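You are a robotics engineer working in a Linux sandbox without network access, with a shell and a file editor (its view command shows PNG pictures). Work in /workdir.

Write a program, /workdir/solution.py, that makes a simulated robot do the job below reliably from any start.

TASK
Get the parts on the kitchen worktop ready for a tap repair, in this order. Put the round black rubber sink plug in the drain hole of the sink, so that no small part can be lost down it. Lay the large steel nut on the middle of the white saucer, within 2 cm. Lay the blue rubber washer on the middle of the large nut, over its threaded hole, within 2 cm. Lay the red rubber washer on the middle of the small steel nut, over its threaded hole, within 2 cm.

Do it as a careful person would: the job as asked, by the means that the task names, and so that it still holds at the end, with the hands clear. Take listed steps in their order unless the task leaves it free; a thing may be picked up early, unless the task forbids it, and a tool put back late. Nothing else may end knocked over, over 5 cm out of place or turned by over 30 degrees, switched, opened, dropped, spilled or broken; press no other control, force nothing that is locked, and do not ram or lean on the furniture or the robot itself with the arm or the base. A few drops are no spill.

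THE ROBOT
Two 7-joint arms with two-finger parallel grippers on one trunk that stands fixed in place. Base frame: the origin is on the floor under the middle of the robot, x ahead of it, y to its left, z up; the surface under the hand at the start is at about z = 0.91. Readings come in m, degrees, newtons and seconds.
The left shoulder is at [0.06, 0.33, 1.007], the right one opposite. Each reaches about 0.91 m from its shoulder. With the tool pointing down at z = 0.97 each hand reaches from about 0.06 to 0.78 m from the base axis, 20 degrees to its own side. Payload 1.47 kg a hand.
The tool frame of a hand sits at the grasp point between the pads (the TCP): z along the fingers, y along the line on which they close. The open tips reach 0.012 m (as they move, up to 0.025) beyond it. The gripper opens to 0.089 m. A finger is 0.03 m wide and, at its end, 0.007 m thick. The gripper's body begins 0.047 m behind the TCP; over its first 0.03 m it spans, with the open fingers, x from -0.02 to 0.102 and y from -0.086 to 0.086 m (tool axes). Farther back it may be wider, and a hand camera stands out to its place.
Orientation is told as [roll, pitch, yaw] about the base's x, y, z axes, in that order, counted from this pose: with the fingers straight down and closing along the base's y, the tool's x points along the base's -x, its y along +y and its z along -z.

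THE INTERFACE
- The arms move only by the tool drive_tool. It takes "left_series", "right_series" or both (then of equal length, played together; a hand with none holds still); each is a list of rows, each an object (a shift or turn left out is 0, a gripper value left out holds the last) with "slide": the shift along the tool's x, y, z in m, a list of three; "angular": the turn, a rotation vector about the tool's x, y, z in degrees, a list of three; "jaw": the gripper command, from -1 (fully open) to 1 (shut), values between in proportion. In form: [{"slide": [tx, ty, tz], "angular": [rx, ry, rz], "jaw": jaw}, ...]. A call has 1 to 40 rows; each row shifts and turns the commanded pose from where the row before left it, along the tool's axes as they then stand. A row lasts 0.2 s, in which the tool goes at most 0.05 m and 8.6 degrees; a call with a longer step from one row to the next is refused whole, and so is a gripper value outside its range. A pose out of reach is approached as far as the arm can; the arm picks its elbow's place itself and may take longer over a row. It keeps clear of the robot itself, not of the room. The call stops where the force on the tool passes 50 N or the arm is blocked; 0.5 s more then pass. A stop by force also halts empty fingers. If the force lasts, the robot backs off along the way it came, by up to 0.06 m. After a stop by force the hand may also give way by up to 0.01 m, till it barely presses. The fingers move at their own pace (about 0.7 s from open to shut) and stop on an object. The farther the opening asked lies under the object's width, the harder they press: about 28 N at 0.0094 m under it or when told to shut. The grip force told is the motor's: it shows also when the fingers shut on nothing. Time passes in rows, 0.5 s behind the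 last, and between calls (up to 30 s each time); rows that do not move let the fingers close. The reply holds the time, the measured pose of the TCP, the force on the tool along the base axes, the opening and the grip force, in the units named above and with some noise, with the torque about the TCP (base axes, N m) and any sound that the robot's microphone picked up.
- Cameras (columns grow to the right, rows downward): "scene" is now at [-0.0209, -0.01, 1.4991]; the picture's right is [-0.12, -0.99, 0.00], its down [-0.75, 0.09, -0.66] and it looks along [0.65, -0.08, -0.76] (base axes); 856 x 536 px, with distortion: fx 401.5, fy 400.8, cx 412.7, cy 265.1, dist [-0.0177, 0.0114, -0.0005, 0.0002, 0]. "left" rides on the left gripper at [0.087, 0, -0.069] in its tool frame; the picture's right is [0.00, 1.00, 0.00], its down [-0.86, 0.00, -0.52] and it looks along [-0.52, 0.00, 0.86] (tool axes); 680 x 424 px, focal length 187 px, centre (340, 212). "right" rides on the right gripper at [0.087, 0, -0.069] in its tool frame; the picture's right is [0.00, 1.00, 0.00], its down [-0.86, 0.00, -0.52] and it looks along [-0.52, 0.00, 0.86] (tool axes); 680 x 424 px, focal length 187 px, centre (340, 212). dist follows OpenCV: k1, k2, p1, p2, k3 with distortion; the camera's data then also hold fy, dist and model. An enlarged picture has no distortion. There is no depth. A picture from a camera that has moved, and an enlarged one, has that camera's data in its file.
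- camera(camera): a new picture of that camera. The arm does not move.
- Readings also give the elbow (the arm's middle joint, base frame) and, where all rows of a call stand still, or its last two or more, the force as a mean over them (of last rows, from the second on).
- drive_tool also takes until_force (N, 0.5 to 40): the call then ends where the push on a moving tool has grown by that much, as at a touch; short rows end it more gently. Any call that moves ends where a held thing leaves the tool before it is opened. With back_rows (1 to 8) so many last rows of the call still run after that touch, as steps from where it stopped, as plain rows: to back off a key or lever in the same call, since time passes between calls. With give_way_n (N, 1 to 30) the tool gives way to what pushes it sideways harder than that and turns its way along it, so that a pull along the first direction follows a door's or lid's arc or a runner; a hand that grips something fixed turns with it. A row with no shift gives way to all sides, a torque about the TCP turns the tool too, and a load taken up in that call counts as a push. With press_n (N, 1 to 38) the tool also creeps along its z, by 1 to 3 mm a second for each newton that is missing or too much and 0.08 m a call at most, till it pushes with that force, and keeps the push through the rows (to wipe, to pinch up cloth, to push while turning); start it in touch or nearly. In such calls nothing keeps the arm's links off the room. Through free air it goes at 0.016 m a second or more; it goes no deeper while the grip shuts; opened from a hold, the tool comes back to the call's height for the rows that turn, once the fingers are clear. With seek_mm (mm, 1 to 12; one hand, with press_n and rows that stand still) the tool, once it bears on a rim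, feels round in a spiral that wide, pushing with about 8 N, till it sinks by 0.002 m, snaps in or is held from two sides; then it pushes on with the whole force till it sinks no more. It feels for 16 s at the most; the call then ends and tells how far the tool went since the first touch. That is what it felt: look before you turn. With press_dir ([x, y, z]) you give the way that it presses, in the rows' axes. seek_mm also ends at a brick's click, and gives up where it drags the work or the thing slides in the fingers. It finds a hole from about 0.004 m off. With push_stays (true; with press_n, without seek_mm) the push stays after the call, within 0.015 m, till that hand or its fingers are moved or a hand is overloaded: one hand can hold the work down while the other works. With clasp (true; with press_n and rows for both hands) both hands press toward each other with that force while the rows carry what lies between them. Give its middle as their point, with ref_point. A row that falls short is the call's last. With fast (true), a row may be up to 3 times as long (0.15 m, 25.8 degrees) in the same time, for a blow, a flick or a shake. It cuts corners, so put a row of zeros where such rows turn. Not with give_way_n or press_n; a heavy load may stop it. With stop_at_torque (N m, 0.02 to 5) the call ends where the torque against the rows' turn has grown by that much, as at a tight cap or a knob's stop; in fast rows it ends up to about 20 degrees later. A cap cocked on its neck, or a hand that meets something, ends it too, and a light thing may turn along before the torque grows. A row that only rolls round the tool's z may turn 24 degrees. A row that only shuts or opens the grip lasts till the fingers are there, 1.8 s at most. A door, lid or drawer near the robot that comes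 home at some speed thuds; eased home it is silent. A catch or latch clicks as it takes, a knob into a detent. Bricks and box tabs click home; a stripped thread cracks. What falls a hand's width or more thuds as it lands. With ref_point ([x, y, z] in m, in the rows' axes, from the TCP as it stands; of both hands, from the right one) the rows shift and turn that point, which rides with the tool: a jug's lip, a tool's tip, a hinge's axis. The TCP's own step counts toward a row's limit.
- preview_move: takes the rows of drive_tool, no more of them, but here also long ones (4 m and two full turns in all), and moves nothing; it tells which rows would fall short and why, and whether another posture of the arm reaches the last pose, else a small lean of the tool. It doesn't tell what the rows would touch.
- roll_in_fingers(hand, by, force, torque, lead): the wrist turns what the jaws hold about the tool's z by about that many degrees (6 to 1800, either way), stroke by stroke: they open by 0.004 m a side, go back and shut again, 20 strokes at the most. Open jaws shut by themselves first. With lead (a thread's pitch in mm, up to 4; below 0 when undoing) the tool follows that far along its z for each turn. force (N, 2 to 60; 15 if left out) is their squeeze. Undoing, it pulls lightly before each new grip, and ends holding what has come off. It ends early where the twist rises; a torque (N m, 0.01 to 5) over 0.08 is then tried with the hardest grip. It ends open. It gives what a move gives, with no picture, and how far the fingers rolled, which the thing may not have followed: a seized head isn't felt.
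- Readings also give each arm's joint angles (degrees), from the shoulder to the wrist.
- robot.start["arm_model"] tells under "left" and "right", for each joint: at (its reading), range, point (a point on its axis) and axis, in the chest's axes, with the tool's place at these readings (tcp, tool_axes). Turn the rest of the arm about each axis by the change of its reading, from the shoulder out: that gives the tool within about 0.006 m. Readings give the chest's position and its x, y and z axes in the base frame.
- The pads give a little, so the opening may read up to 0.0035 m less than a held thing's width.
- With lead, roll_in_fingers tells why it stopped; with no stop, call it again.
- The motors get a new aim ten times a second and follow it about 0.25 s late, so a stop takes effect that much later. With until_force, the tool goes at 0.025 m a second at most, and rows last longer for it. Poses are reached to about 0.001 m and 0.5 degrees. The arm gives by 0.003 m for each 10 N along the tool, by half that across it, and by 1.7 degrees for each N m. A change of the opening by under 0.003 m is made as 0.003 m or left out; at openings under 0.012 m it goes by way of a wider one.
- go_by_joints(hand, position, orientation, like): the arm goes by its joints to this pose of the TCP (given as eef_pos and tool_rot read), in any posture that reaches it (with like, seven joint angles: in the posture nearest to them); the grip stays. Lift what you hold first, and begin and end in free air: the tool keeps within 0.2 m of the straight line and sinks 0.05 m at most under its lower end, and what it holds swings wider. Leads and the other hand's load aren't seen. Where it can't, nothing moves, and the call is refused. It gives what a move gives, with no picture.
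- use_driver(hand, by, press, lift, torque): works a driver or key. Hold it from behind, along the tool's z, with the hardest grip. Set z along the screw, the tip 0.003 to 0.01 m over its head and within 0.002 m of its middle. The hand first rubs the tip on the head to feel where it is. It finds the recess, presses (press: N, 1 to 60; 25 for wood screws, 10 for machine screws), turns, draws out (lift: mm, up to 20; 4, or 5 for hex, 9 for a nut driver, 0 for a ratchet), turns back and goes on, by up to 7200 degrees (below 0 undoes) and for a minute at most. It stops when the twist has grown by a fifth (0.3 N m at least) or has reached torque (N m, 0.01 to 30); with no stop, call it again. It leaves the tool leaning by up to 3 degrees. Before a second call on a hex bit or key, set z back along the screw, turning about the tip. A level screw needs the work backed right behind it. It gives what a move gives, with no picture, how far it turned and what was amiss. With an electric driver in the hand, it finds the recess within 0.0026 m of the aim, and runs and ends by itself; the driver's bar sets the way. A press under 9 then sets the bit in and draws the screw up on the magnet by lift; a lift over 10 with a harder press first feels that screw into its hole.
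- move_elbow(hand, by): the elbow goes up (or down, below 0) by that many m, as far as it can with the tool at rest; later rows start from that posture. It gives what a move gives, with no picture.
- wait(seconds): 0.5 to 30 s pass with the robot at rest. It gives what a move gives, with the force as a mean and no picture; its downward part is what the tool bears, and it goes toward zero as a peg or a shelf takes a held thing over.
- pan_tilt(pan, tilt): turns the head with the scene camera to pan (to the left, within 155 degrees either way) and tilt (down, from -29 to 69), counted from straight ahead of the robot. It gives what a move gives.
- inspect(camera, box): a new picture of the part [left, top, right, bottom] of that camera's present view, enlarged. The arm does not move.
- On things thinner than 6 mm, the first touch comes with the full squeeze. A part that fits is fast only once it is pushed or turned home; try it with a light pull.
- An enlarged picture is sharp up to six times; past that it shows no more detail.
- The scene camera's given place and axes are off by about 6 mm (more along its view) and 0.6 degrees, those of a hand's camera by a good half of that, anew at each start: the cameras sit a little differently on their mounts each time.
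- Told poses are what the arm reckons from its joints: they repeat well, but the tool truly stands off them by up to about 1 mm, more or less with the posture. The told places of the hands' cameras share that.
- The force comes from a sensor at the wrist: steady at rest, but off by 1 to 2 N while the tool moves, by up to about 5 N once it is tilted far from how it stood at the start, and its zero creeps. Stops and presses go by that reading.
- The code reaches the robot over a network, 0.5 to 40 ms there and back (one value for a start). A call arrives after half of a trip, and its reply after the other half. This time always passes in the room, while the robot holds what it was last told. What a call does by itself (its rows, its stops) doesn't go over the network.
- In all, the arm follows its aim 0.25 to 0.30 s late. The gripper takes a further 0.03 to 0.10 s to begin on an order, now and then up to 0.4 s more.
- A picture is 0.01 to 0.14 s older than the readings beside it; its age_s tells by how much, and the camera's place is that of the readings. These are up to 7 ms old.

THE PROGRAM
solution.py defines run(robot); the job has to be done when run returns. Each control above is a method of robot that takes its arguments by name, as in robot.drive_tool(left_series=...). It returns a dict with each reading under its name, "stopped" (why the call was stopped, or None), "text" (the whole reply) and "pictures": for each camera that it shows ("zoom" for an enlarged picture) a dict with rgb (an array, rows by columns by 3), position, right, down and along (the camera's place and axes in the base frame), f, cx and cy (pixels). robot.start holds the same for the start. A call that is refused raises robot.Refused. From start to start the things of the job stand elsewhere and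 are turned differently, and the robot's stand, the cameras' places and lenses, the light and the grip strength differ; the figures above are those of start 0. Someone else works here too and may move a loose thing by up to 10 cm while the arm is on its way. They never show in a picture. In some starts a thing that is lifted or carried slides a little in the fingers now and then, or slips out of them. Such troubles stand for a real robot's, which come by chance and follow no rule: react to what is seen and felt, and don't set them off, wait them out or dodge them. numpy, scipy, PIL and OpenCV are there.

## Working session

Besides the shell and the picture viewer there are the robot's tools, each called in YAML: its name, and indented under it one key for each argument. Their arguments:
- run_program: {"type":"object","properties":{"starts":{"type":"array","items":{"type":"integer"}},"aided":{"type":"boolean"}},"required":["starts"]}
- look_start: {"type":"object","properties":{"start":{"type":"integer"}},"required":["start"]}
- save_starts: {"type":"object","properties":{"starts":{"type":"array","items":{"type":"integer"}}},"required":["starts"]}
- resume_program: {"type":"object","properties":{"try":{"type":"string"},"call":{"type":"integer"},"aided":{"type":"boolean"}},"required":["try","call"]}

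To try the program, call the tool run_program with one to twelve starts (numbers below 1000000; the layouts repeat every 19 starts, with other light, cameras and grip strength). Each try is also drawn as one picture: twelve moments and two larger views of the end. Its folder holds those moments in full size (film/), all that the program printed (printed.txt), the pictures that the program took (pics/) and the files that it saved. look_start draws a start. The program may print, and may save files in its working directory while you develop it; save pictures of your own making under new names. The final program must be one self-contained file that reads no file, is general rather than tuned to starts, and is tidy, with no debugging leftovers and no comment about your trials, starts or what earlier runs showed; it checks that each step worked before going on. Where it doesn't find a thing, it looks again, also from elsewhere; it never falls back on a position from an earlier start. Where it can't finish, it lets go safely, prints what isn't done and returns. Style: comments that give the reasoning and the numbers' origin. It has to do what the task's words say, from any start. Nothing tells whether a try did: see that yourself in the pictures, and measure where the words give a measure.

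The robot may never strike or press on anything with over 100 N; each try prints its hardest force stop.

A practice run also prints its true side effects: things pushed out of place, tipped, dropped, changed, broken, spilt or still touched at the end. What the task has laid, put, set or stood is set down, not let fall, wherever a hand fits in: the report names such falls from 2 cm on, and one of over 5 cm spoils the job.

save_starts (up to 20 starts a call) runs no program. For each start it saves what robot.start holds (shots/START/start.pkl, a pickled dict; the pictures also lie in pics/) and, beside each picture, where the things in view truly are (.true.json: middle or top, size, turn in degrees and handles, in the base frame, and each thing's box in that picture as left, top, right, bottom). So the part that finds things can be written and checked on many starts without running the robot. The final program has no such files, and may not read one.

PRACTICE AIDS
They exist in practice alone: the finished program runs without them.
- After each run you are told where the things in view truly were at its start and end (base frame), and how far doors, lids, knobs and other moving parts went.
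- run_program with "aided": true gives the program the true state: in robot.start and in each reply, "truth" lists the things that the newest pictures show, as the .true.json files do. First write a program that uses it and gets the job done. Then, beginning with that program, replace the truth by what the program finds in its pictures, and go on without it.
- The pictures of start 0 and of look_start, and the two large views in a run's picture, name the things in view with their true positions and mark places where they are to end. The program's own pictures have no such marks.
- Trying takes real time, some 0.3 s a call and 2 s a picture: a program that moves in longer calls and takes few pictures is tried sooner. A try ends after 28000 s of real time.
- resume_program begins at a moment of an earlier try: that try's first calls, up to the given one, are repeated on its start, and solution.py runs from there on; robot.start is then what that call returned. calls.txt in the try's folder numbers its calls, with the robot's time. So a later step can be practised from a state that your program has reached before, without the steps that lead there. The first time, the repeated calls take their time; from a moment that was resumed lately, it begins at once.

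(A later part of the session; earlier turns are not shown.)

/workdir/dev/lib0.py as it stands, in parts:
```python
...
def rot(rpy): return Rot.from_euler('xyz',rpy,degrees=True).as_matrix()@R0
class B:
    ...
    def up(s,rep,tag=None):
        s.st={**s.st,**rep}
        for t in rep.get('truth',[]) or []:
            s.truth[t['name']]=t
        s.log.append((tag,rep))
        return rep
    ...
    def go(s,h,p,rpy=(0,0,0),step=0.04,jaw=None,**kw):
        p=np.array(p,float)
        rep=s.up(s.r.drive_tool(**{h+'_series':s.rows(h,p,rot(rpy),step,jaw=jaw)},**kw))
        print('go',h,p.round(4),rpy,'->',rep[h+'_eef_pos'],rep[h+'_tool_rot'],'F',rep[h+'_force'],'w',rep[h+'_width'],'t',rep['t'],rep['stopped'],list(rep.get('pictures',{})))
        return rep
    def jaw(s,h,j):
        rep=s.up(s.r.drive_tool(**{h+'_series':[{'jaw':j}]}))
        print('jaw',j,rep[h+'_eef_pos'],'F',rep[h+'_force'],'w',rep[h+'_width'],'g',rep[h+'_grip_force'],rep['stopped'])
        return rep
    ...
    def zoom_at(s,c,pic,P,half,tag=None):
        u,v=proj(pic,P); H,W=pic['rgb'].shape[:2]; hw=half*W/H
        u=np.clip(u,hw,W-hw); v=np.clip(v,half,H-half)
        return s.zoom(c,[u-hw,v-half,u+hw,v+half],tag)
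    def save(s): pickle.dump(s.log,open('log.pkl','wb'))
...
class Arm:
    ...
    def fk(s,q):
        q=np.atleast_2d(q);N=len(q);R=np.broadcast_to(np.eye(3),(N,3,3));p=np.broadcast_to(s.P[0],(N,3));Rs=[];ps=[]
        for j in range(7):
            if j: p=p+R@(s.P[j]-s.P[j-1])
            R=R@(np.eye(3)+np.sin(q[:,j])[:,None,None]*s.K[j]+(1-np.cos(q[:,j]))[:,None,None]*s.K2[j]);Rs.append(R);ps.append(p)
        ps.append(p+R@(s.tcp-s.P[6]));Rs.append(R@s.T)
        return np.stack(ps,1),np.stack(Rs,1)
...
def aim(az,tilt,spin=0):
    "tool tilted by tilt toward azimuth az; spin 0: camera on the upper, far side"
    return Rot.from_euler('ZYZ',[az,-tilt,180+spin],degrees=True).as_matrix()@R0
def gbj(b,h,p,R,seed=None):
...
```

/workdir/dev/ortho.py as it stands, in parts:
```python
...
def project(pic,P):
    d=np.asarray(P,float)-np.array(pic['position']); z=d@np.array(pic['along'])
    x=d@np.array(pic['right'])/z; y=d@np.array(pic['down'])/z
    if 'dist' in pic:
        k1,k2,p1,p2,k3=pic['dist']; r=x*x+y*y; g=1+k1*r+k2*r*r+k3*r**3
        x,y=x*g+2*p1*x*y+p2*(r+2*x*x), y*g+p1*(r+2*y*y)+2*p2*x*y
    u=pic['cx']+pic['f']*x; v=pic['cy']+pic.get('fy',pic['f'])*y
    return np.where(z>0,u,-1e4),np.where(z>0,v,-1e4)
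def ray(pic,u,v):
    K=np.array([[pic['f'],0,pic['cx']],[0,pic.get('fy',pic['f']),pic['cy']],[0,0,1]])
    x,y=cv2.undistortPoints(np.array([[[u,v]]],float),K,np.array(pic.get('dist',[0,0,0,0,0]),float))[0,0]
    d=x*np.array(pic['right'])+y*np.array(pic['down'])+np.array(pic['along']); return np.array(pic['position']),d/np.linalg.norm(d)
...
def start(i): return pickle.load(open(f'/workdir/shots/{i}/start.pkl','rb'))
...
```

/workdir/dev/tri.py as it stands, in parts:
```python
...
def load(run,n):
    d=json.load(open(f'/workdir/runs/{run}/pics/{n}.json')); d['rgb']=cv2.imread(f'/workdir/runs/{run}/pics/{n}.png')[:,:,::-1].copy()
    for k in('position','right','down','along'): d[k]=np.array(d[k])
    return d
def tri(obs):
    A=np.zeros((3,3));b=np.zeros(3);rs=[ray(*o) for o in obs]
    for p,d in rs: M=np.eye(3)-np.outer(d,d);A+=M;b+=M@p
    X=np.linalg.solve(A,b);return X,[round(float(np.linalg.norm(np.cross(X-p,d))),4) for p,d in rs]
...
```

View /workdir/dev/t.png

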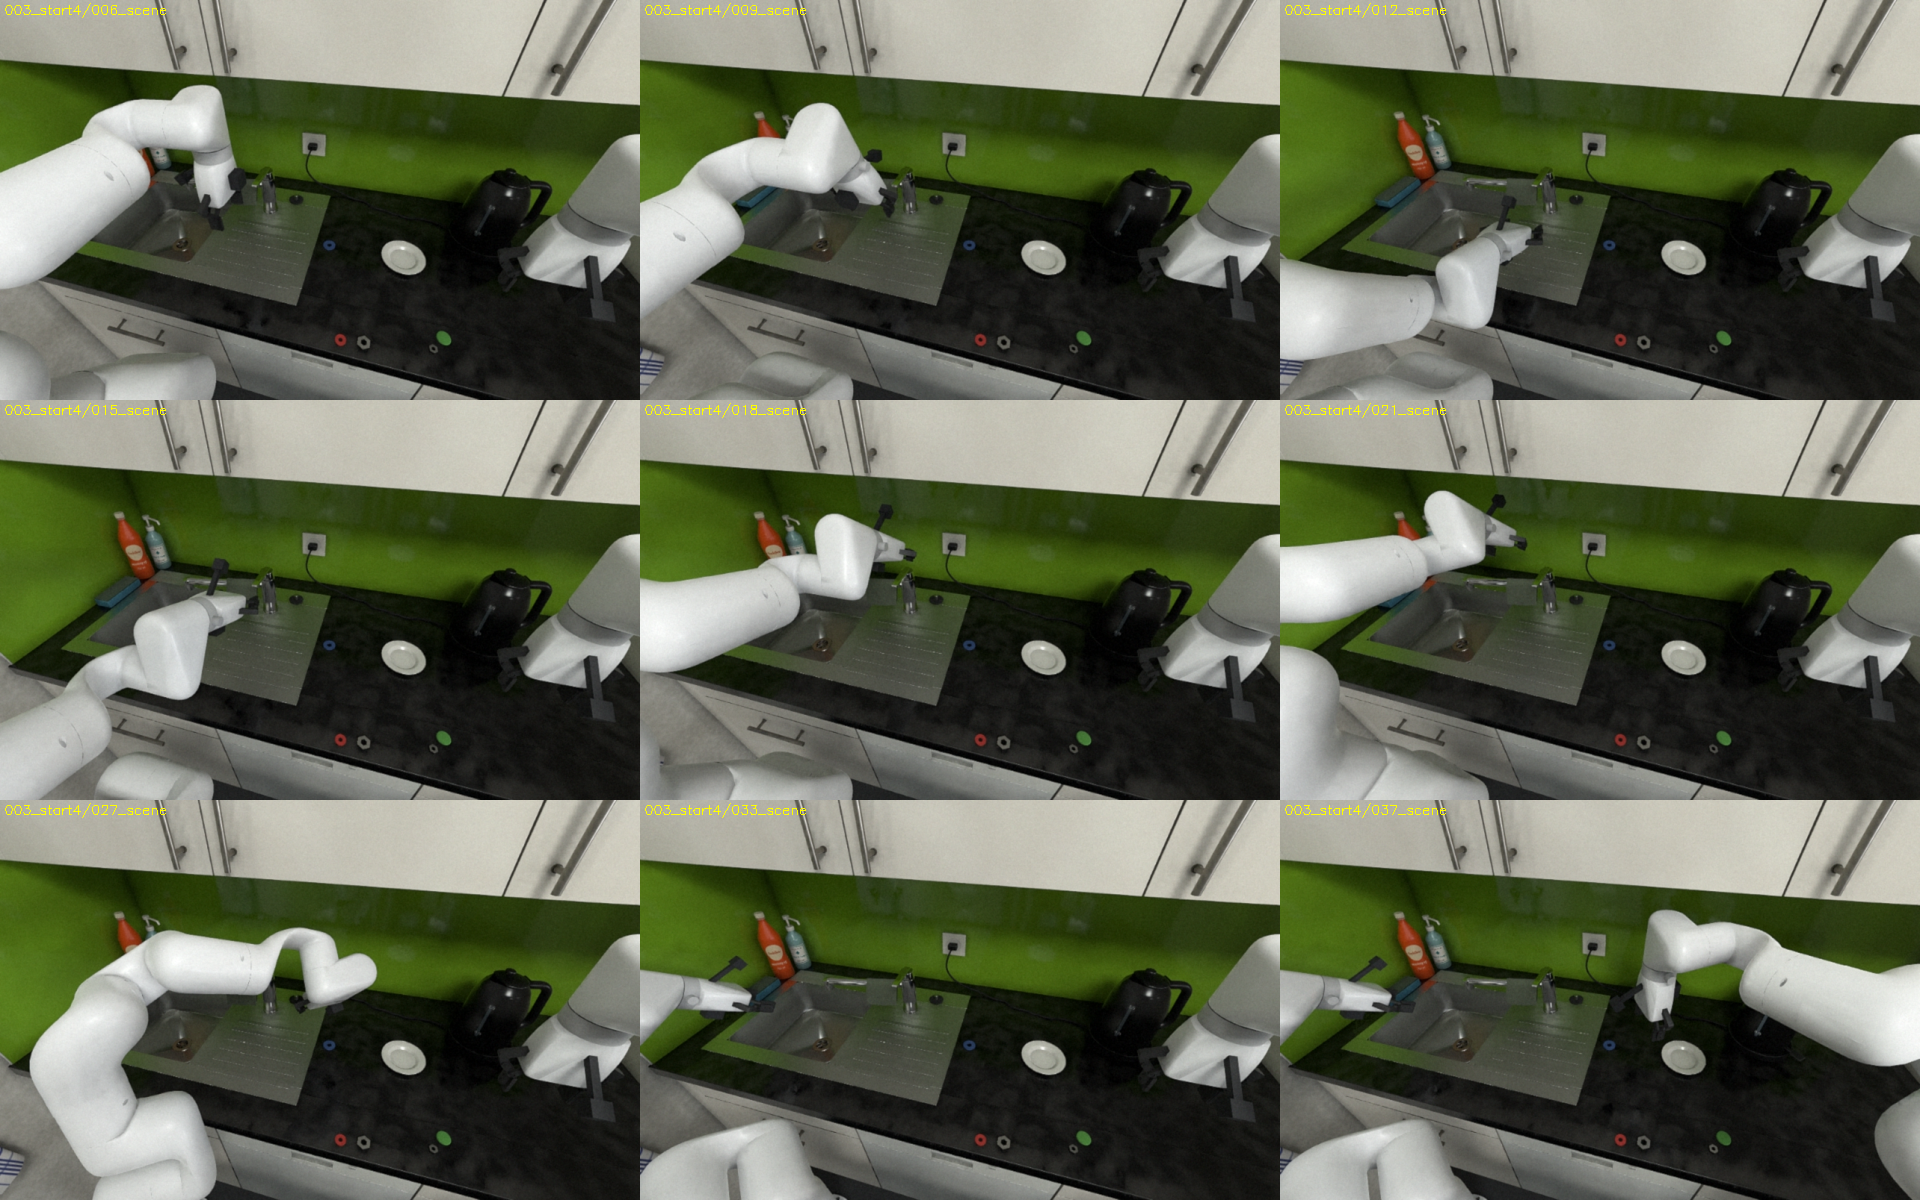

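```bash
cd /workdir; cat > dev/x.py <<'E'
from tri import *
s=856/600;k=856/640
a=load('002_start0','005_scene');b=load('003_start4','006_scene')
a['position']=a['position']-[0.525,0.295,0];b['position']=b['position']-[0.525,0.645,0]
print(tri([(a,295*s,207*s),(b,214*k,75*k)]), tri([(a,265*s,205*s),(b,181*k,67*k)]),tri([(a,328*s,204*s),(b,227*k,72*k)]))
for nm,(u,v) in {'h3':(556,94),'gap':(503,95)}.items():
    p,d=ray(b,u*k,v*k);print(nm,[(p+d*(x-p[0])/d[0]).round(3) for x in(-0.07,-0.035)])
E
cd dev; python3 x.py; cd ..
cat dev/lib0.py > solution.py; cat >> solution.py <<'E'
def run(robot):
    b=B(robot); rng=np.random.default_rng(1)
    b.up(robot.pan_tilt(pan=10,tilt=35))
    b.go('right',[0.35,-0.3,1.1])
    gbj(b,'right',[0.30,-0.35,1.15],aim(90,80,0),[-30,0,0,100,60,80,-90])
    cam=b.cam('scene')
    # gripper portraits
    p=cam['position']+0.45*cam['along']
    zt=cam['down']*0.5+cam['right']*0.866
    for jaw in(-1,0.3):
      b.jaw('left',jaw)
      for xt in(-cam['along'],-np.cross(zt,cam['along']),np.cross(zt,cam['along'])):
        R=np.stack([xt,np.cross(zt,xt),zt],1)
        gbj(b,'left',p+0.1*zt,R); pic=b.cam('scene','carve'); b.zoom_at('scene',pic,p-0.02*zt,150,'portrait'); b.cam('right','carve')
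    arm=Arm(robot.start['arm_model']['left'],np.array(robot.start['chest position']))
    n=0
    while n<40:
        q=rng.uniform([-1.5,-1.5,-2.5,0.4,-3,-1.5,-3],[1.8,1.5,2.5,2.9,3,2.5,3])
        ps,Rs=arm.fk(q);ps=ps[0]
        if ps[3:,2].min()<1.1 or ps[3:,0].max()>0.42 or ps[3:,2].max()>1.35 or ps[4:,0].min()<0.2 or ps[4:,1].min()<-0.1 or ps[:,1].max()>0.55: continue
        n+=1
        gbj(b,'left',ps[7],Rs[0,7],np.degrees(q)); 
        b.up(robot.pan_tilt(pan=float(np.degrees(np.arctan2(ps[4,1],ps[4,0]+0.02))),tilt=45))
        b.cam('scene','carve'); b.cam('right','carve')
    # is the room known to go_by_joints?
    gbj(b,'left',[0.42,0.33,1.10],aim(0,20,0),[0,0,0,100,0,80,0])
    gbj(b,'left',[0.42,0.2,0.90],aim(0,0,0))
    gbj(b,'left',[0.42,0.33,1.10],aim(0,20,0))
    gbj(b,'left',[0.55,0.33,1.20],aim(0,0,0))
    b.save()
E
```

```text
(array([-0.05208766, -0.30421407,  1.38412347]), [0.0023, 0.0023]) (array([-0.07590939, -0.2530574 ,  1.39837033]), [0.0001, 0.0001]) (array([-0.09237449, -0.35727369,  1.40257106]), [0.0032, 0.0032])
h3 [array([-0.07 , -0.858,  1.396]), array([-0.035, -0.876,  1.387])]
gap [array([-0.07 , -0.793,  1.389]), array([-0.035, -0.806,  1.38 ])]
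```

run_program:
  starts: [4]
  aided: true

```text
start 4: the program ran to its end; ended at 246 s after 194 calls; force stops 2, the hardest at 50 N; side effects: glass cupboard door is still touched; picture: runs/004_start4/film.png
truly, at the start (base frame, m): sink plug middle [0.707, 0.254, 0.925], turned 180.0 degrees; sink outlet top [0.525, 0.645, 0.767], turned -90.0 degrees; m sixteen nut middle [0.262, -0.026, 0.916], turned -92.0 degrees; saucer middle [0.524, -0.112, 0.919], turned 166.0 degrees; trap washer middle [0.526, 0.099, 0.911], turned -140.0 degrees; hose washer middle [0.26, 0.023, 0.911], turned 147.0 degrees; m ten nut middle [0.287, -0.171, 0.914], turned -23.0 degrees; key tag middle [0.32, -0.197, 0.911], turned 0.0 degrees; tap lever middle [0.623, 0.326, 1.064], turned to -0.0 degrees (shut 0.0, open 28.0); dishwasher start key middle [0.248, -0.015, 0.815], slid to -0.0 (shut 0.0, open 0.003); kettle lid middle [0.661, -0.339, 1.136], turned to -0.0 degrees (shut 0.0, open 82.0); dish cloth middle [0.608, 0.405, 0.997], its own corners [[0.633, 0.37, 0.944], [0.598, 0.456, 0.957], [0.579, 0.451, 0.958], [0.611, 0.364, 0.945]], 20% lying open; kettle cord middle [0.747, 0.034, 0.945]; kettle middle [0.666, -0.364, 1.03], turned -78.0 degrees; kettle switch middle [0.58, -0.407, 0.948], turned to 0.0 degrees (shut 0.0, open 14.0); kettle base middle [0.66, -0.335, 0.921], turned -78.0 degrees
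truly, at the end (base frame, m): sink plug middle [0.707, 0.254, 0.925], turned 180.0 degrees; sink outlet top [0.525, 0.645, 0.767], turned -90.0 degrees; m sixteen nut middle [0.262, -0.026, 0.916], turned -92.0 degrees; saucer middle [0.524, -0.112, 0.919], turned 166.0 degrees; trap washer middle [0.526, 0.099, 0.911], turned -140.0 degrees; hose washer middle [0.26, 0.023, 0.911], turned 147.0 degrees; m ten nut middle [0.287, -0.171, 0.914], turned -23.0 degrees; tap lever middle [0.623, 0.326, 1.064], turned to -0.0 degrees (shut 0.0, open 28.0); dish cloth middle [0.608, 0.405, 0.997], its own corners [[0.633, 0.37, 0.944], [0.598, 0.456, 0.957], [0.579, 0.451, 0.958], [0.611, 0.364, 0.945]], 20% lying open; key tag middle [0.32, -0.197, 0.911], turned 0.0 degrees; kettle switch middle [0.58, -0.407, 0.948], turned to 0.0 degrees (shut 0.0, open 14.0); kettle lid middle [0.661, -0.339, 1.136], turned to -0.0 degrees (shut 0.0, open 82.0); kettle plug middle [0.829, 0.222, 1.075], turned -90.0 degrees; cutlery drawer middle [0.448, -0.44, 0.797], slid to 0.0 (shut 0.0, open 0.42); kettle middle [0.666, -0.364, 1.03], turned -78.0 degrees; kettle base middle [0.66, -0.335, 0.921], turned -78.0 degrees
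truly, parts that move: tap lever turns from 0 (shut) to 28 (open) degrees: -0 at the start, -0 to -0 on the way, -0 at the end; dishwasher start key slides from 0 (shut) to 3 (open) mm: -0 at the start, -0 to -0 on the way, -0 at the end; kettle lid turns from 0 (shut) to 82 (open) degrees: -0 at the start, -0 to -0 on the way, -0 at the end; kettle switch turns from 0 (shut) to 14 (open) degrees: 0 at the start, 0 to 0 on the way, 0 at the end; cutlery drawer slides from 0 (shut) to 420 (open) mm: 0 at the start, 0 to 0 on the way, 0 at the end; dishwasher rinse key slides from 0 (shut) to 3 (open) mm: -0 at the start, -0 to -0 on the way, -0 at the end; dishwasher quick key slides from 0 (shut) to 3 (open) mm: -0 at the start, -0 to -0 on the way, -0 at the end; dishwasher eco key slides from 0 (shut) to 3 (open) mm: -0 at the start, -0 to -0 on the way, -0 at the end
5  1.28761126] e [0.] want [-63.1, 48.2, 109.8, 145.8, 102.9, 89.0, 147.3] got [30.4, -13.6, 4.8, 149.8, 132.0, 129.3, 165.5] [0.2198, -0.0057, 1.2877] dt 4.6 None 
gbj left [0.3565673  0.35858461 1.2537504 ] e [0.] want [-24.8, -36.6, 47.4, 122.8, -54.0, 100.7, -159.8] got [-19.8, -33.7, 44.9, 122.5, -56.3, 103.6, -157.8] [0.3567, 0.3591, 1.254] dt 7.1 None 
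gbj left [0.2910159  0.51504975 1.13355346] e [0.] want [1.2, -14.3, 8.1, 135.7, -62.9, 121.0, 131.5] got [0.0, -14.3, 9.1, 135.7, -62.8, 120.7, 131.4] [0.2914, 0.5148, 1.1337] dt 6.5 None 
gbj left [0.3767826  0.02800304 1.29368039] e [0.] want [-11.7, -25.0, 50.4, 152.7, 8.3, -76.2, -42.7] got [56.6, -43.9, -8.1, 150.6, -169.3, 49.8, 103.7] [0.3766, 0.0284, 1.2934] dt 2.9 None 
gbj left [0.39423883 0.03191733 1.33529329] e [0.] want [-52.5, 68.1, 122.9, 149.0, -5.5, -53.6, -26.9] got [39.3, -39.4, -5.2, 142.8, 151.1, 50.1, -120.3] [0.3951, 0.0322, 1.3349] dt 7.1 None 
refused [0.29164064 0.38689672 1.33010573] [ -76.1  -28.6   79.7  130.9  -91.8  142.8 -118.3] [1.47010048e-16] it found no way there; nothing moved
gbj left [0.42, 0.33, 1.1] e [0.] want [0.0, -39.3, 0.0, 135.7, 0.0, 63.6, 0.0] got [0.0, -39.4, 0.0, 135.8, 0.0, 63.5, 0.1] [0.4197, 0.3303, 1.1001] dt 3.8 None 
gbj left [0.42, 0.2, 0.9] e [0.] want [3.3, -12.0, 16.3, 140.9, 4.3, 50.7, 16.5] got [4.1, -16.2, 12.4, 139.2, 2.6, 53.7, 14.7] [0.4318, 0.2205, 0.9368] dt 1.3 stopped (left hand): the force on the tool passed its limit at 50 N (the readings are from after the stop); the commanded pose is now the measured one 
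stops so far: 1, the hardest at 50 N
stopped (left hand): the force on the tool passed its limit at 50 N (the readings are from after the stop); the commanded pose is now the measured one
gbj left [0.42, 0.33, 1.1] e [0.] want [-0.4, -39.3, 0.3, 135.7, 0.3, 63.6, -0.2] got [-0.2, -39.3, 0.1, 135.8, 0.2, 63.5, -0.1] [0.4199, 0.3302, 1.1] dt 1.4 None 
stops so far: 1, the hardest at 50 N
gbj left [0.55, 0.33, 1.2] e [0.] want [-0.2, 9.7, 0.3, 65.9, -0.0, 104.3, 0.1] got [-0.6, -16.6, -0.3, 103.1, 0.0, 83.0, -0.1] [0.4827, 0.3368, 1.1723] dt 1.6 stopped (left hand): the force on the tool passed its limit at 50 N (the readings are from after the stop); the commanded pose is now the measured one 
hardest press of base, trunk or arm so far: 39 N
stops so far: 2, the hardest at 50 N
stopped (left hand): the force on the tool passed its limit at 50 N (the readings are from after the stop); the commanded pose is now the measured one
```

```bash
cd /workdir; python3 - <<'E'
import re,numpy as np
for l in open('runs/004_start4/printed.txt'):
    m=re.search(r'want (\[.*?\]) got (\[.*?\]).*dt (\S+)',l)
    if m:
        a,b=np.array(eval(m[1])),np.array(eval(m[2])); d=abs(a-b).max()
        print(round(d),m[3],(a.round().tolist(),b.round().tolist()) if d>8 else '',end=' | ' if d<=8 else '\n')
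    elif 'refused' in l: print(l[:170].strip())
E
cat > dev/x.py <<'E'
import pickle,numpy as np,cv2,sys
sys.path.insert(0,'dev')
from lib0 import *
from ortho import project
log=pickle.load(open('runs/004_start4/log.pkl','rb'))
ims=[]
for tag,r in log:
    if tag=='portrait':
        pic=r['pictures']['zoom'];im=pic['rgb'][:,:,::-1].copy(); im=(255*(im/255)**0.7).astype('u1')
        p=np.array(r['left_eef_pos']);R=rot(r['left_tool_rot'])
        ax=1 if abs(R[:,0]@pic['along'])>0.7 else 0
        for z in np.arange(0.02,-0.33,-0.02):
            for a in np.arange(-0.1,0.11,0.02):
                u,v=project(pic,p+R[:,2]*z+R[:,ax]*a); big=abs(a)<1e-6 or abs(round(z*10)-z*10)<1e-6
                cv2.circle(im,(int(u),int(v)),3 if big else 2,(0,0,255) if big else (255,255,0),-1)
        ims.append(im[:536,:856]); print(r['left_width'],ax,im.shape)
ims=[cv2.resize(i,(856,536)) for i in ims]
cv2.imwrite('dev/t.png',np.vstack([np.hstack([ims[0],ims[3]]),np.hstack([ims[1],ims[5]])]))
E
python3 dev/x.py
```

```text
2 2.0  | 0 2.0  | 119 4.1 ([116.0, -69.0, -52.0, 130.0, -20.0, 42.0, -172.0], [11.0, 1.0, 7.0, 100.0, -113.0, -77.0, -57.0])
153 3.3 ([8.0, 1.0, 10.0, 99.0, -113.0, -77.0, -172.0], [98.0, -52.0, -46.0, 131.0, 17.0, 41.0, -19.0])
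48 2.7 ([113.0, -67.0, -52.0, 131.0, -15.0, 40.0, -86.0], [86.0, -43.0, -40.0, 129.0, 33.0, 46.0, -121.0])
119 3.7 ([116.0, -69.0, -52.0, 130.0, -20.0, 42.0, -172.0], [10.0, 1.0, 8.0, 99.0, -113.0, -77.0, -56.0])
153 3.5 ([7.0, 1.0, 11.0, 99.0, -113.0, -77.0, -172.0], [98.0, -51.0, -46.0, 131.0, 17.0, 41.0, -19.0])
116 3.8 ([-32.0, 77.0, 132.0, 116.0, -76.0, 77.0, -97.0], [24.0, -23.0, 17.0, 120.0, 40.0, 46.0, -170.0])
refused [0.29735601 0.21016124 1.33505392] [  1.5 -48.9 -20.6 153.7 104.6 103.5 147.5] [1.76160388e-16] it found no way there; nothing moved
3 4.8  | 4 3.1  | 3 6.1  | 0 3.6  | 0 4.3  | 2 3.9  | 21 3.3 ([-54.0, -45.0, 86.0, 115.0, -50.0, 112.0, 115.0], [-56.0, -24.0, 99.0, 113.0, -60.0, 128.0, 126.0])
326 6.3 ([-66.0, -72.0, 58.0, 111.0, -30.0, 86.0, 168.0], [44.0, -5.0, 5.0, 104.0, -79.0, 142.0, -158.0])
3 5.7  | 24 4.4 ([49.0, -38.0, -18.0, 148.0, -54.0, -21.0, -29.0], [25.0, -33.0, -4.0, 143.0, -71.0, -32.0, -6.0])
1 4.2  | 3 6.0  | refused [0.39295759 0.45749821 1.29920318] [  -8.7  -25.3   23.4  145.1 -109.   110.   -31.8] [4.79546815e-16] it found no way there; nothing moved
1 4.5  | 3 4.8  | 2 9.8  | 1 1.8  | 2 2.4  | 7 4.9  | 0 4.4  | 124 3.7 ([100.0, 72.0, -141.0, 146.0, 144.0, 124.0, -51.0], [29.0, -45.0, -16.0, 140.0, 95.0, 51.0, -82.0])
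0 4.3  | refused [0.22615309 0.03739337 1.24574786] [ 59.5 -29.2 -38.  149.   95.2 105.2  13. ] [1.71755384e-16] it found no way there; nothing moved
refused [0.39903988 0.11426391 1.23869539] [  -4.     9.8   75.1  127.2 -107.6  139.3  -51.7] [7.73865611e-17] it found no way there; nothing moved
3 3.7  | refused [0.40275186 0.48348447 1.22183293] [  -3.4  -34.4    8.1  165.7 -132.    97.1  151. ] [2.59442603e-16] it found no way there; nothing moved
34 5.3 ([50.0, -20.0, -23.0, 146.0, -55.0, -72.0, 62.0], [16.0, -18.0, 6.0, 144.0, -53.0, -80.0, 69.0])
2 4.9  | 1 4.5  | 3 5.7  | 2 5.0  | 50 4.4 ([-73.0, -54.0, 95.0, 114.0, -43.0, 140.0, -66.0], [-109.0, -18.0, 144.0, 106.0, -35.0, 165.0, -22.0])
105 4.6 ([-63.0, 48.0, 110.0, 146.0, 103.0, 89.0, 147.0], [30.0, -14.0, 5.0, 150.0, 132.0, 129.0, 166.0])
5 7.1  | 1 6.5  | 178 2.9 ([-12.0, -25.0, 50.0, 153.0, 8.0, -76.0, -43.0], [57.0, -44.0, -8.0, 151.0, -169.0, 50.0, 104.0])
157 7.1 ([-52.0, 68.0, 123.0, 149.0, -6.0, -54.0, -27.0], [39.0, -39.0, -5.0, 143.0, 151.0, 50.0, -120.0])
refused [0.29164064 0.38689672 1.33010573] [ -76.1  -28.6   79.7  130.9  -91.8  142.8 -118.3] [1.47010048e-16] it found no way there; nothing moved
0 3.8  | 4 1.3  | 0 1.4  | 37 1.6 ([-0.0, 10.0, 0.0, 66.0, -0.0, 104.0, 0.0], [-1.0, -17.0, -0.0, 103.0, 0.0, 83.0, -0.0])Traceback (most recent call last):
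  File "/workdir/dev/x.py", line 10, in <module>
    p=np.array(r['left_eef_pos']);R=rot(r['left_tool_rot'])
               ~^^^^^^^^^^^^^^^^
KeyError: 'left_eef_pos'
```

View /workdir/dev/t.png

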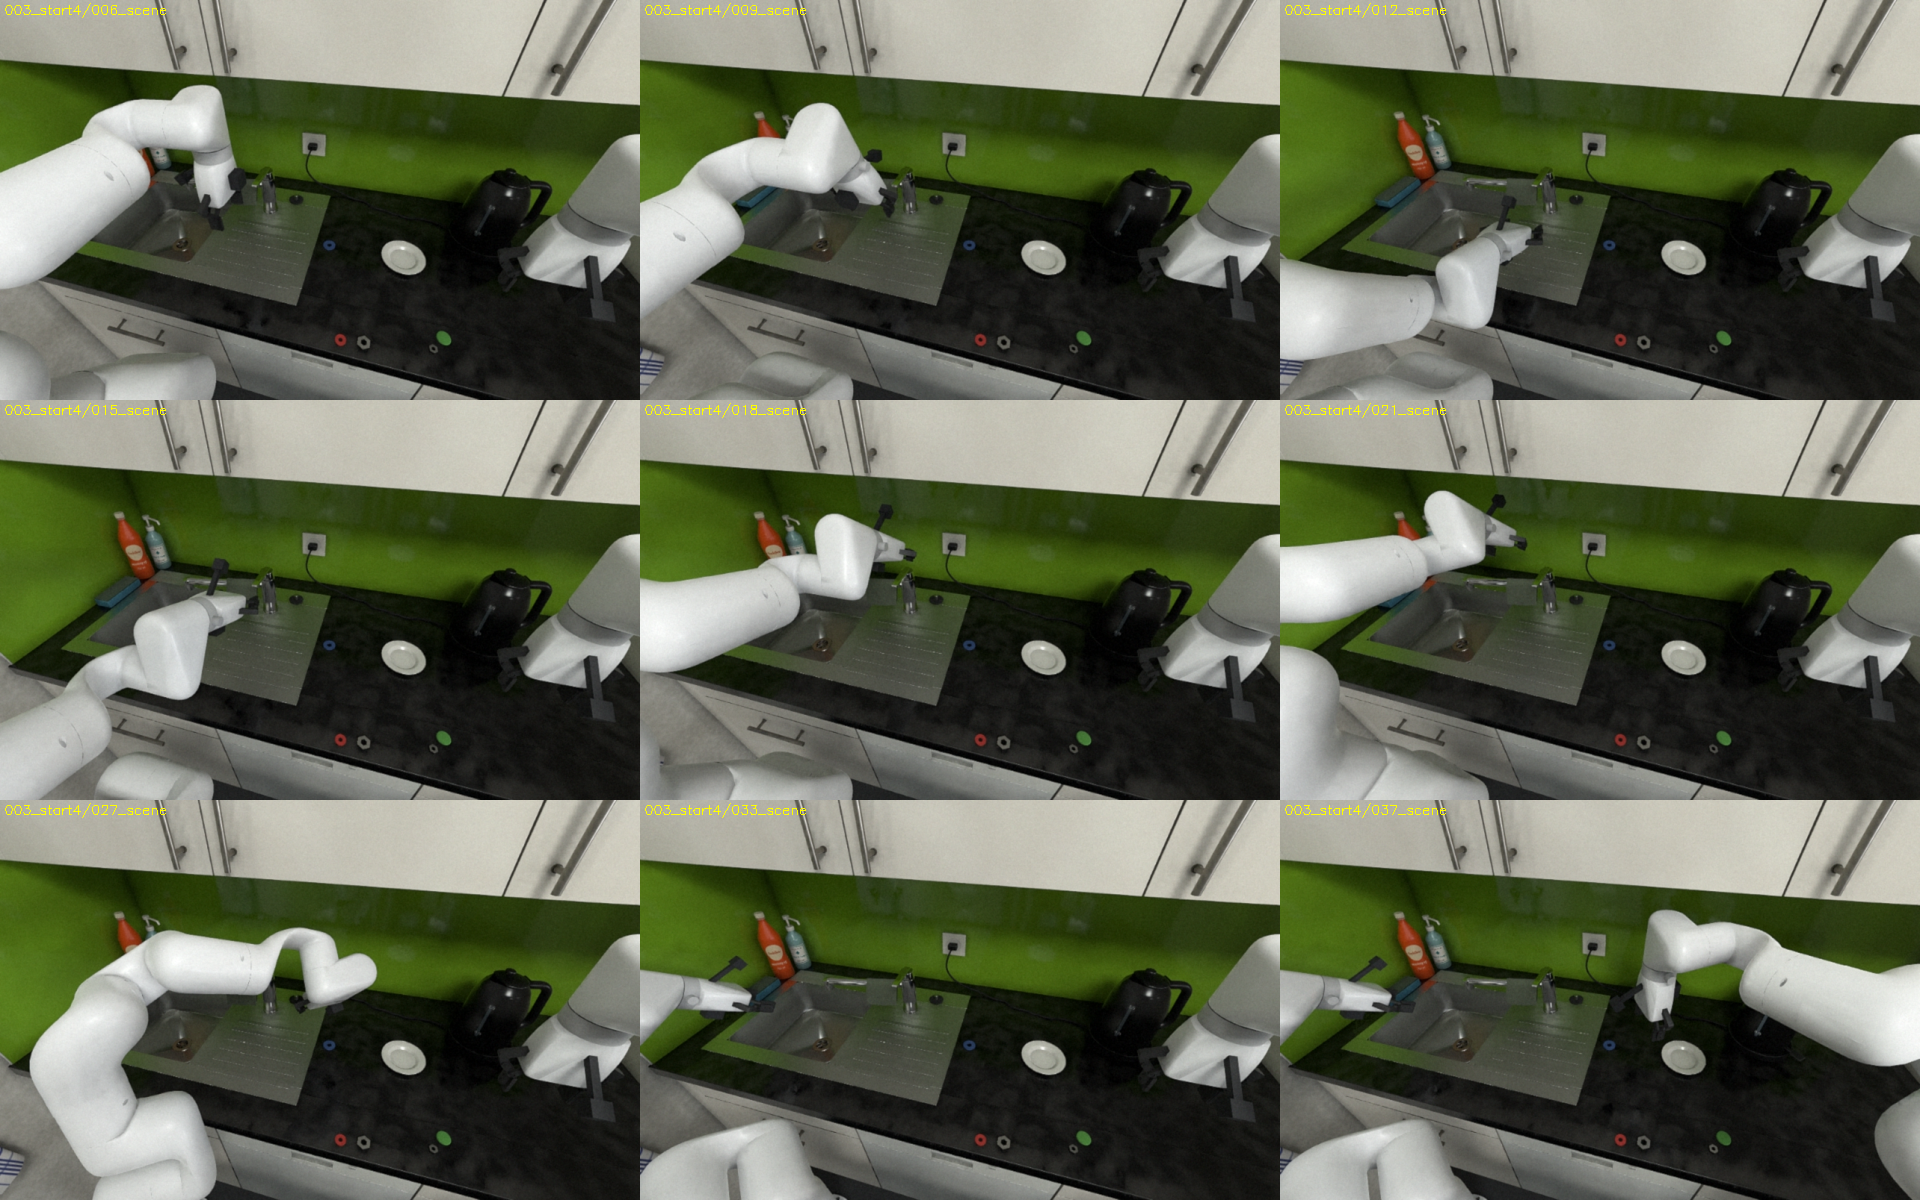

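```bash
cd /workdir; sed -i 's/^for tag,r in log:/st={}\nfor tag,r in log:\n    st={**st,**r}; r=st/' dev/x.py; python3 dev/x.py
```

```text
0.0888 1 (537, 856, 3)
0.0888 0 (537, 856, 3)
0.0888 0 (537, 856, 3)
0.0307 1 (537, 856, 3)
0.0307 0 (537, 856, 3)
0.0307 0 (537, 856, 3)
```

View /workdir/dev/t.png

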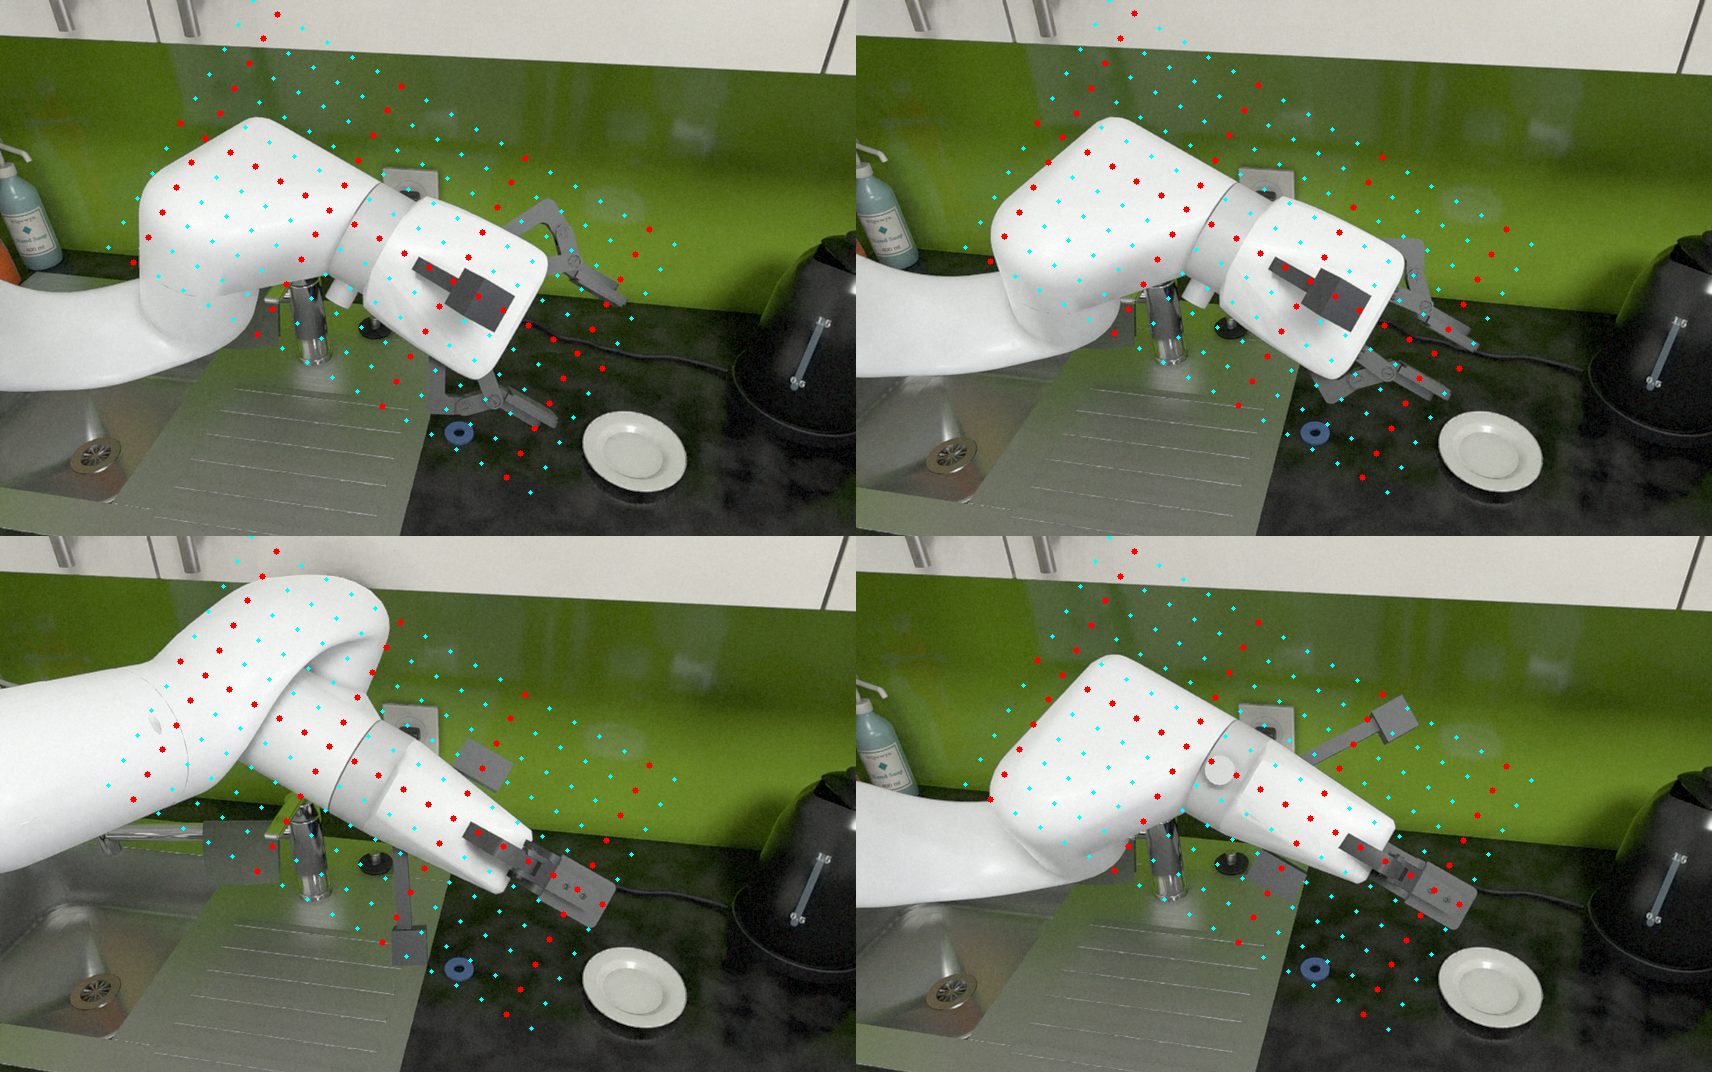

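```bash
cd /workdir; cat > dev/carve.py <<'E'
import pickle,numpy as np,cv2,sys
sys.path.insert(0,'dev')
from lib0 import *
from ortho import project,start
views=[]
for run in('003_start4','004_start4'):
    log=pickle.load(open(f'runs/{run}/log.pkl','rb'));st={}
    arms={h:Arm(log[0][1]['arm_model'][h],np.array(log[0][1]['chest position'])) for h in('left','right')}
    for tag,r in log:
        st={**st,**r}
        if tag in('carve','scene'):
            for c,pic in r['pictures'].items(): views.append((c,pic,st))
for i in range(19): s=start(i);views.append(('scene',s['pictures']['scene'],s))
g=np.arange(-0.15,0.151,0.006); gz=np.arange(-0.2,0.401,0.006)
V=np.stack(np.meshgrid(g,g,gz,indexing='ij'),-1);sh=V.shape[:3];V=V.reshape(-1,3)
out=[]
masks=[]
for c,pic,st in views:
    im=cv2.GaussianBlur(pic['rgb'].astype('f4'),(0,0),1);mx=im.max(2);mn=im.min(2);w=np.percentile(mn,97)
    bg=(mx<0.33*w)|((mx-mn)>0.35*mx)
    if c!='scene': bg[235:]=False
    masks.append(bg)
for j in range(6):
    cnt=np.zeros(len(V),int);seen=np.zeros(len(V),int)
    for (c,pic,st),bg in zip(views,masks):
        for h in(['left','right'] if c=='scene' else ['left']):
            ps,Rs=arms[h].fk(np.radians(st[h+'_joint angles']));W=(V*([1,-1,1] if h=='right' and MIR else 1) if (MIR:=int(sys.argv[1])) or True else V)@Rs[0,j].T+ps[0,j]
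            u,v=project(pic,W);H,Wd=bg.shape;d=W-pic['position']
            ok=(u>=0)&(u<Wd-1)&(v>=0)&(v<H-1)&(d@pic['along']>0.45*np.linalg.norm(d,axis=1))
            cnt[ok]+=bg[v[ok].round().astype(int),u[ok].round().astype(int)];seen+=ok
    occ=((cnt<=np.maximum(1,0.04*seen))&(seen>8)).reshape(sh);out.append(occ)
pickle.dump((g,gz,out),open('dev/occ.pkl','wb'))
E
cat > dev/showocc.py <<'E'
import pickle,numpy as np,cv2
g,gz,out=pickle.load(open('dev/occ.pkl','rb'))
try: from caps import CAPS
except ImportError: CAPS=[]
rows=[]
for ax in(1,0):
    r=[]
    for j,o in enumerate(out):
        m=np.clip(o.sum(ax).T[::-1]*12+60*(o.any(ax).T[::-1]),0,255).astype('u1');m=cv2.cvtColor(cv2.resize(m,None,fx=5,fy=5,interpolation=0),cv2.COLOR_GRAY2BGR)
        f=lambda a,z:(int((a+0.153)/0.006*5),int((0.403-z)/0.006*5))
        for z in np.arange(-0.2,0.4,0.05): cv2.line(m,f(-1,z),f(1,z),(0,0,255) if abs(z)<1e-6 else (90,60,0))
        for a in np.arange(-0.15,0.16,0.05): cv2.line(m,f(a,-1),f(a,1),(0,0,255) if abs(a)<1e-6 else (90,60,0))
        for k,a,b,rad in CAPS:
            if k==j:
                for t in np.linspace(0,1,4):
                    p=np.array(a)*(1-t)+np.array(b)*t;cv2.circle(m,f(p[1-ax],p[2]),int(rad/0.006*5),(0,255,0))
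        cv2.putText(m,f'{j} {"yx"[ax]}z',(5,20),0,0.6,(0,255,255));r.append(m)
    rows.append(np.hstack(r))
cv2.imwrite('dev/t.png',np.vstack(rows))
E
time python3 dev/carve.py 0 && python3 dev/showocc.py
```

```text
real	0m22.738s
user	0m40.832s
sys	0m0.410s
```

View /workdir/dev/t.png

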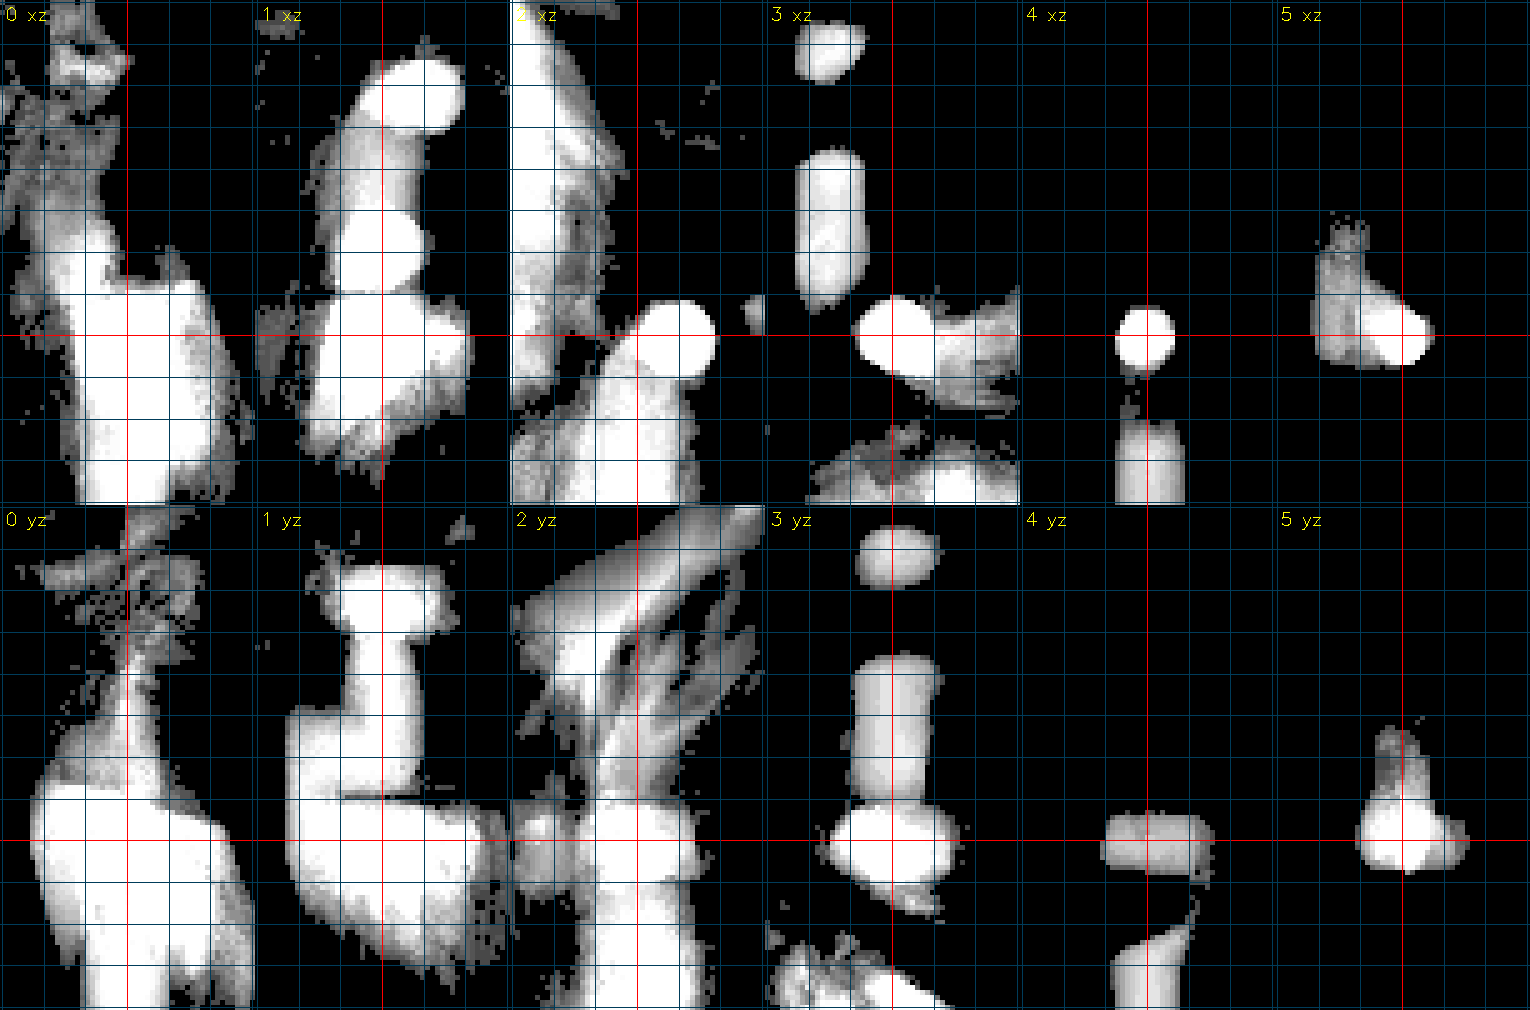

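```bash
cd /workdir; cat > dev/caps.py <<'E'
CAPS=[(1,(0,0,0),(0,-0.06,0),0.06),(1,(0,-0.06,0),(0,-0.06,0.1),0.058),(1,(0,-0.06,0.1),(0,0,0.11),0.055),(1,(0,0,0.11),(0,0,0.24),0.052),
(2,(0,0,-0.05),(0.052,0,0),0.052),(2,(0.052,0,0),(0.052,0.07,0),0.052),
(3,(0,0.07,0),(-0.078,0.05,0.09),0.05),(3,(-0.078,0.05,0.09),(-0.078,0,0.12),0.048),(3,(-0.078,0,0.12),(-0.078,0,0.2),0.045),
(4,(0,0,-0.15),(0,0.065,-0.07),0.04),(4,(0,0.065,-0.07),(0,0.06,0),0.04),
(5,(0,0.03,0),(0,-0.012,0),0.04),(5,(0,0,0),(-0.076,0,0),0.04),(5,(-0.076,0,0),(-0.076,0,0.08),0.04)]
E
python3 dev/carve.py 1 && python3 dev/showocc.py
```

```text
(no output)
```

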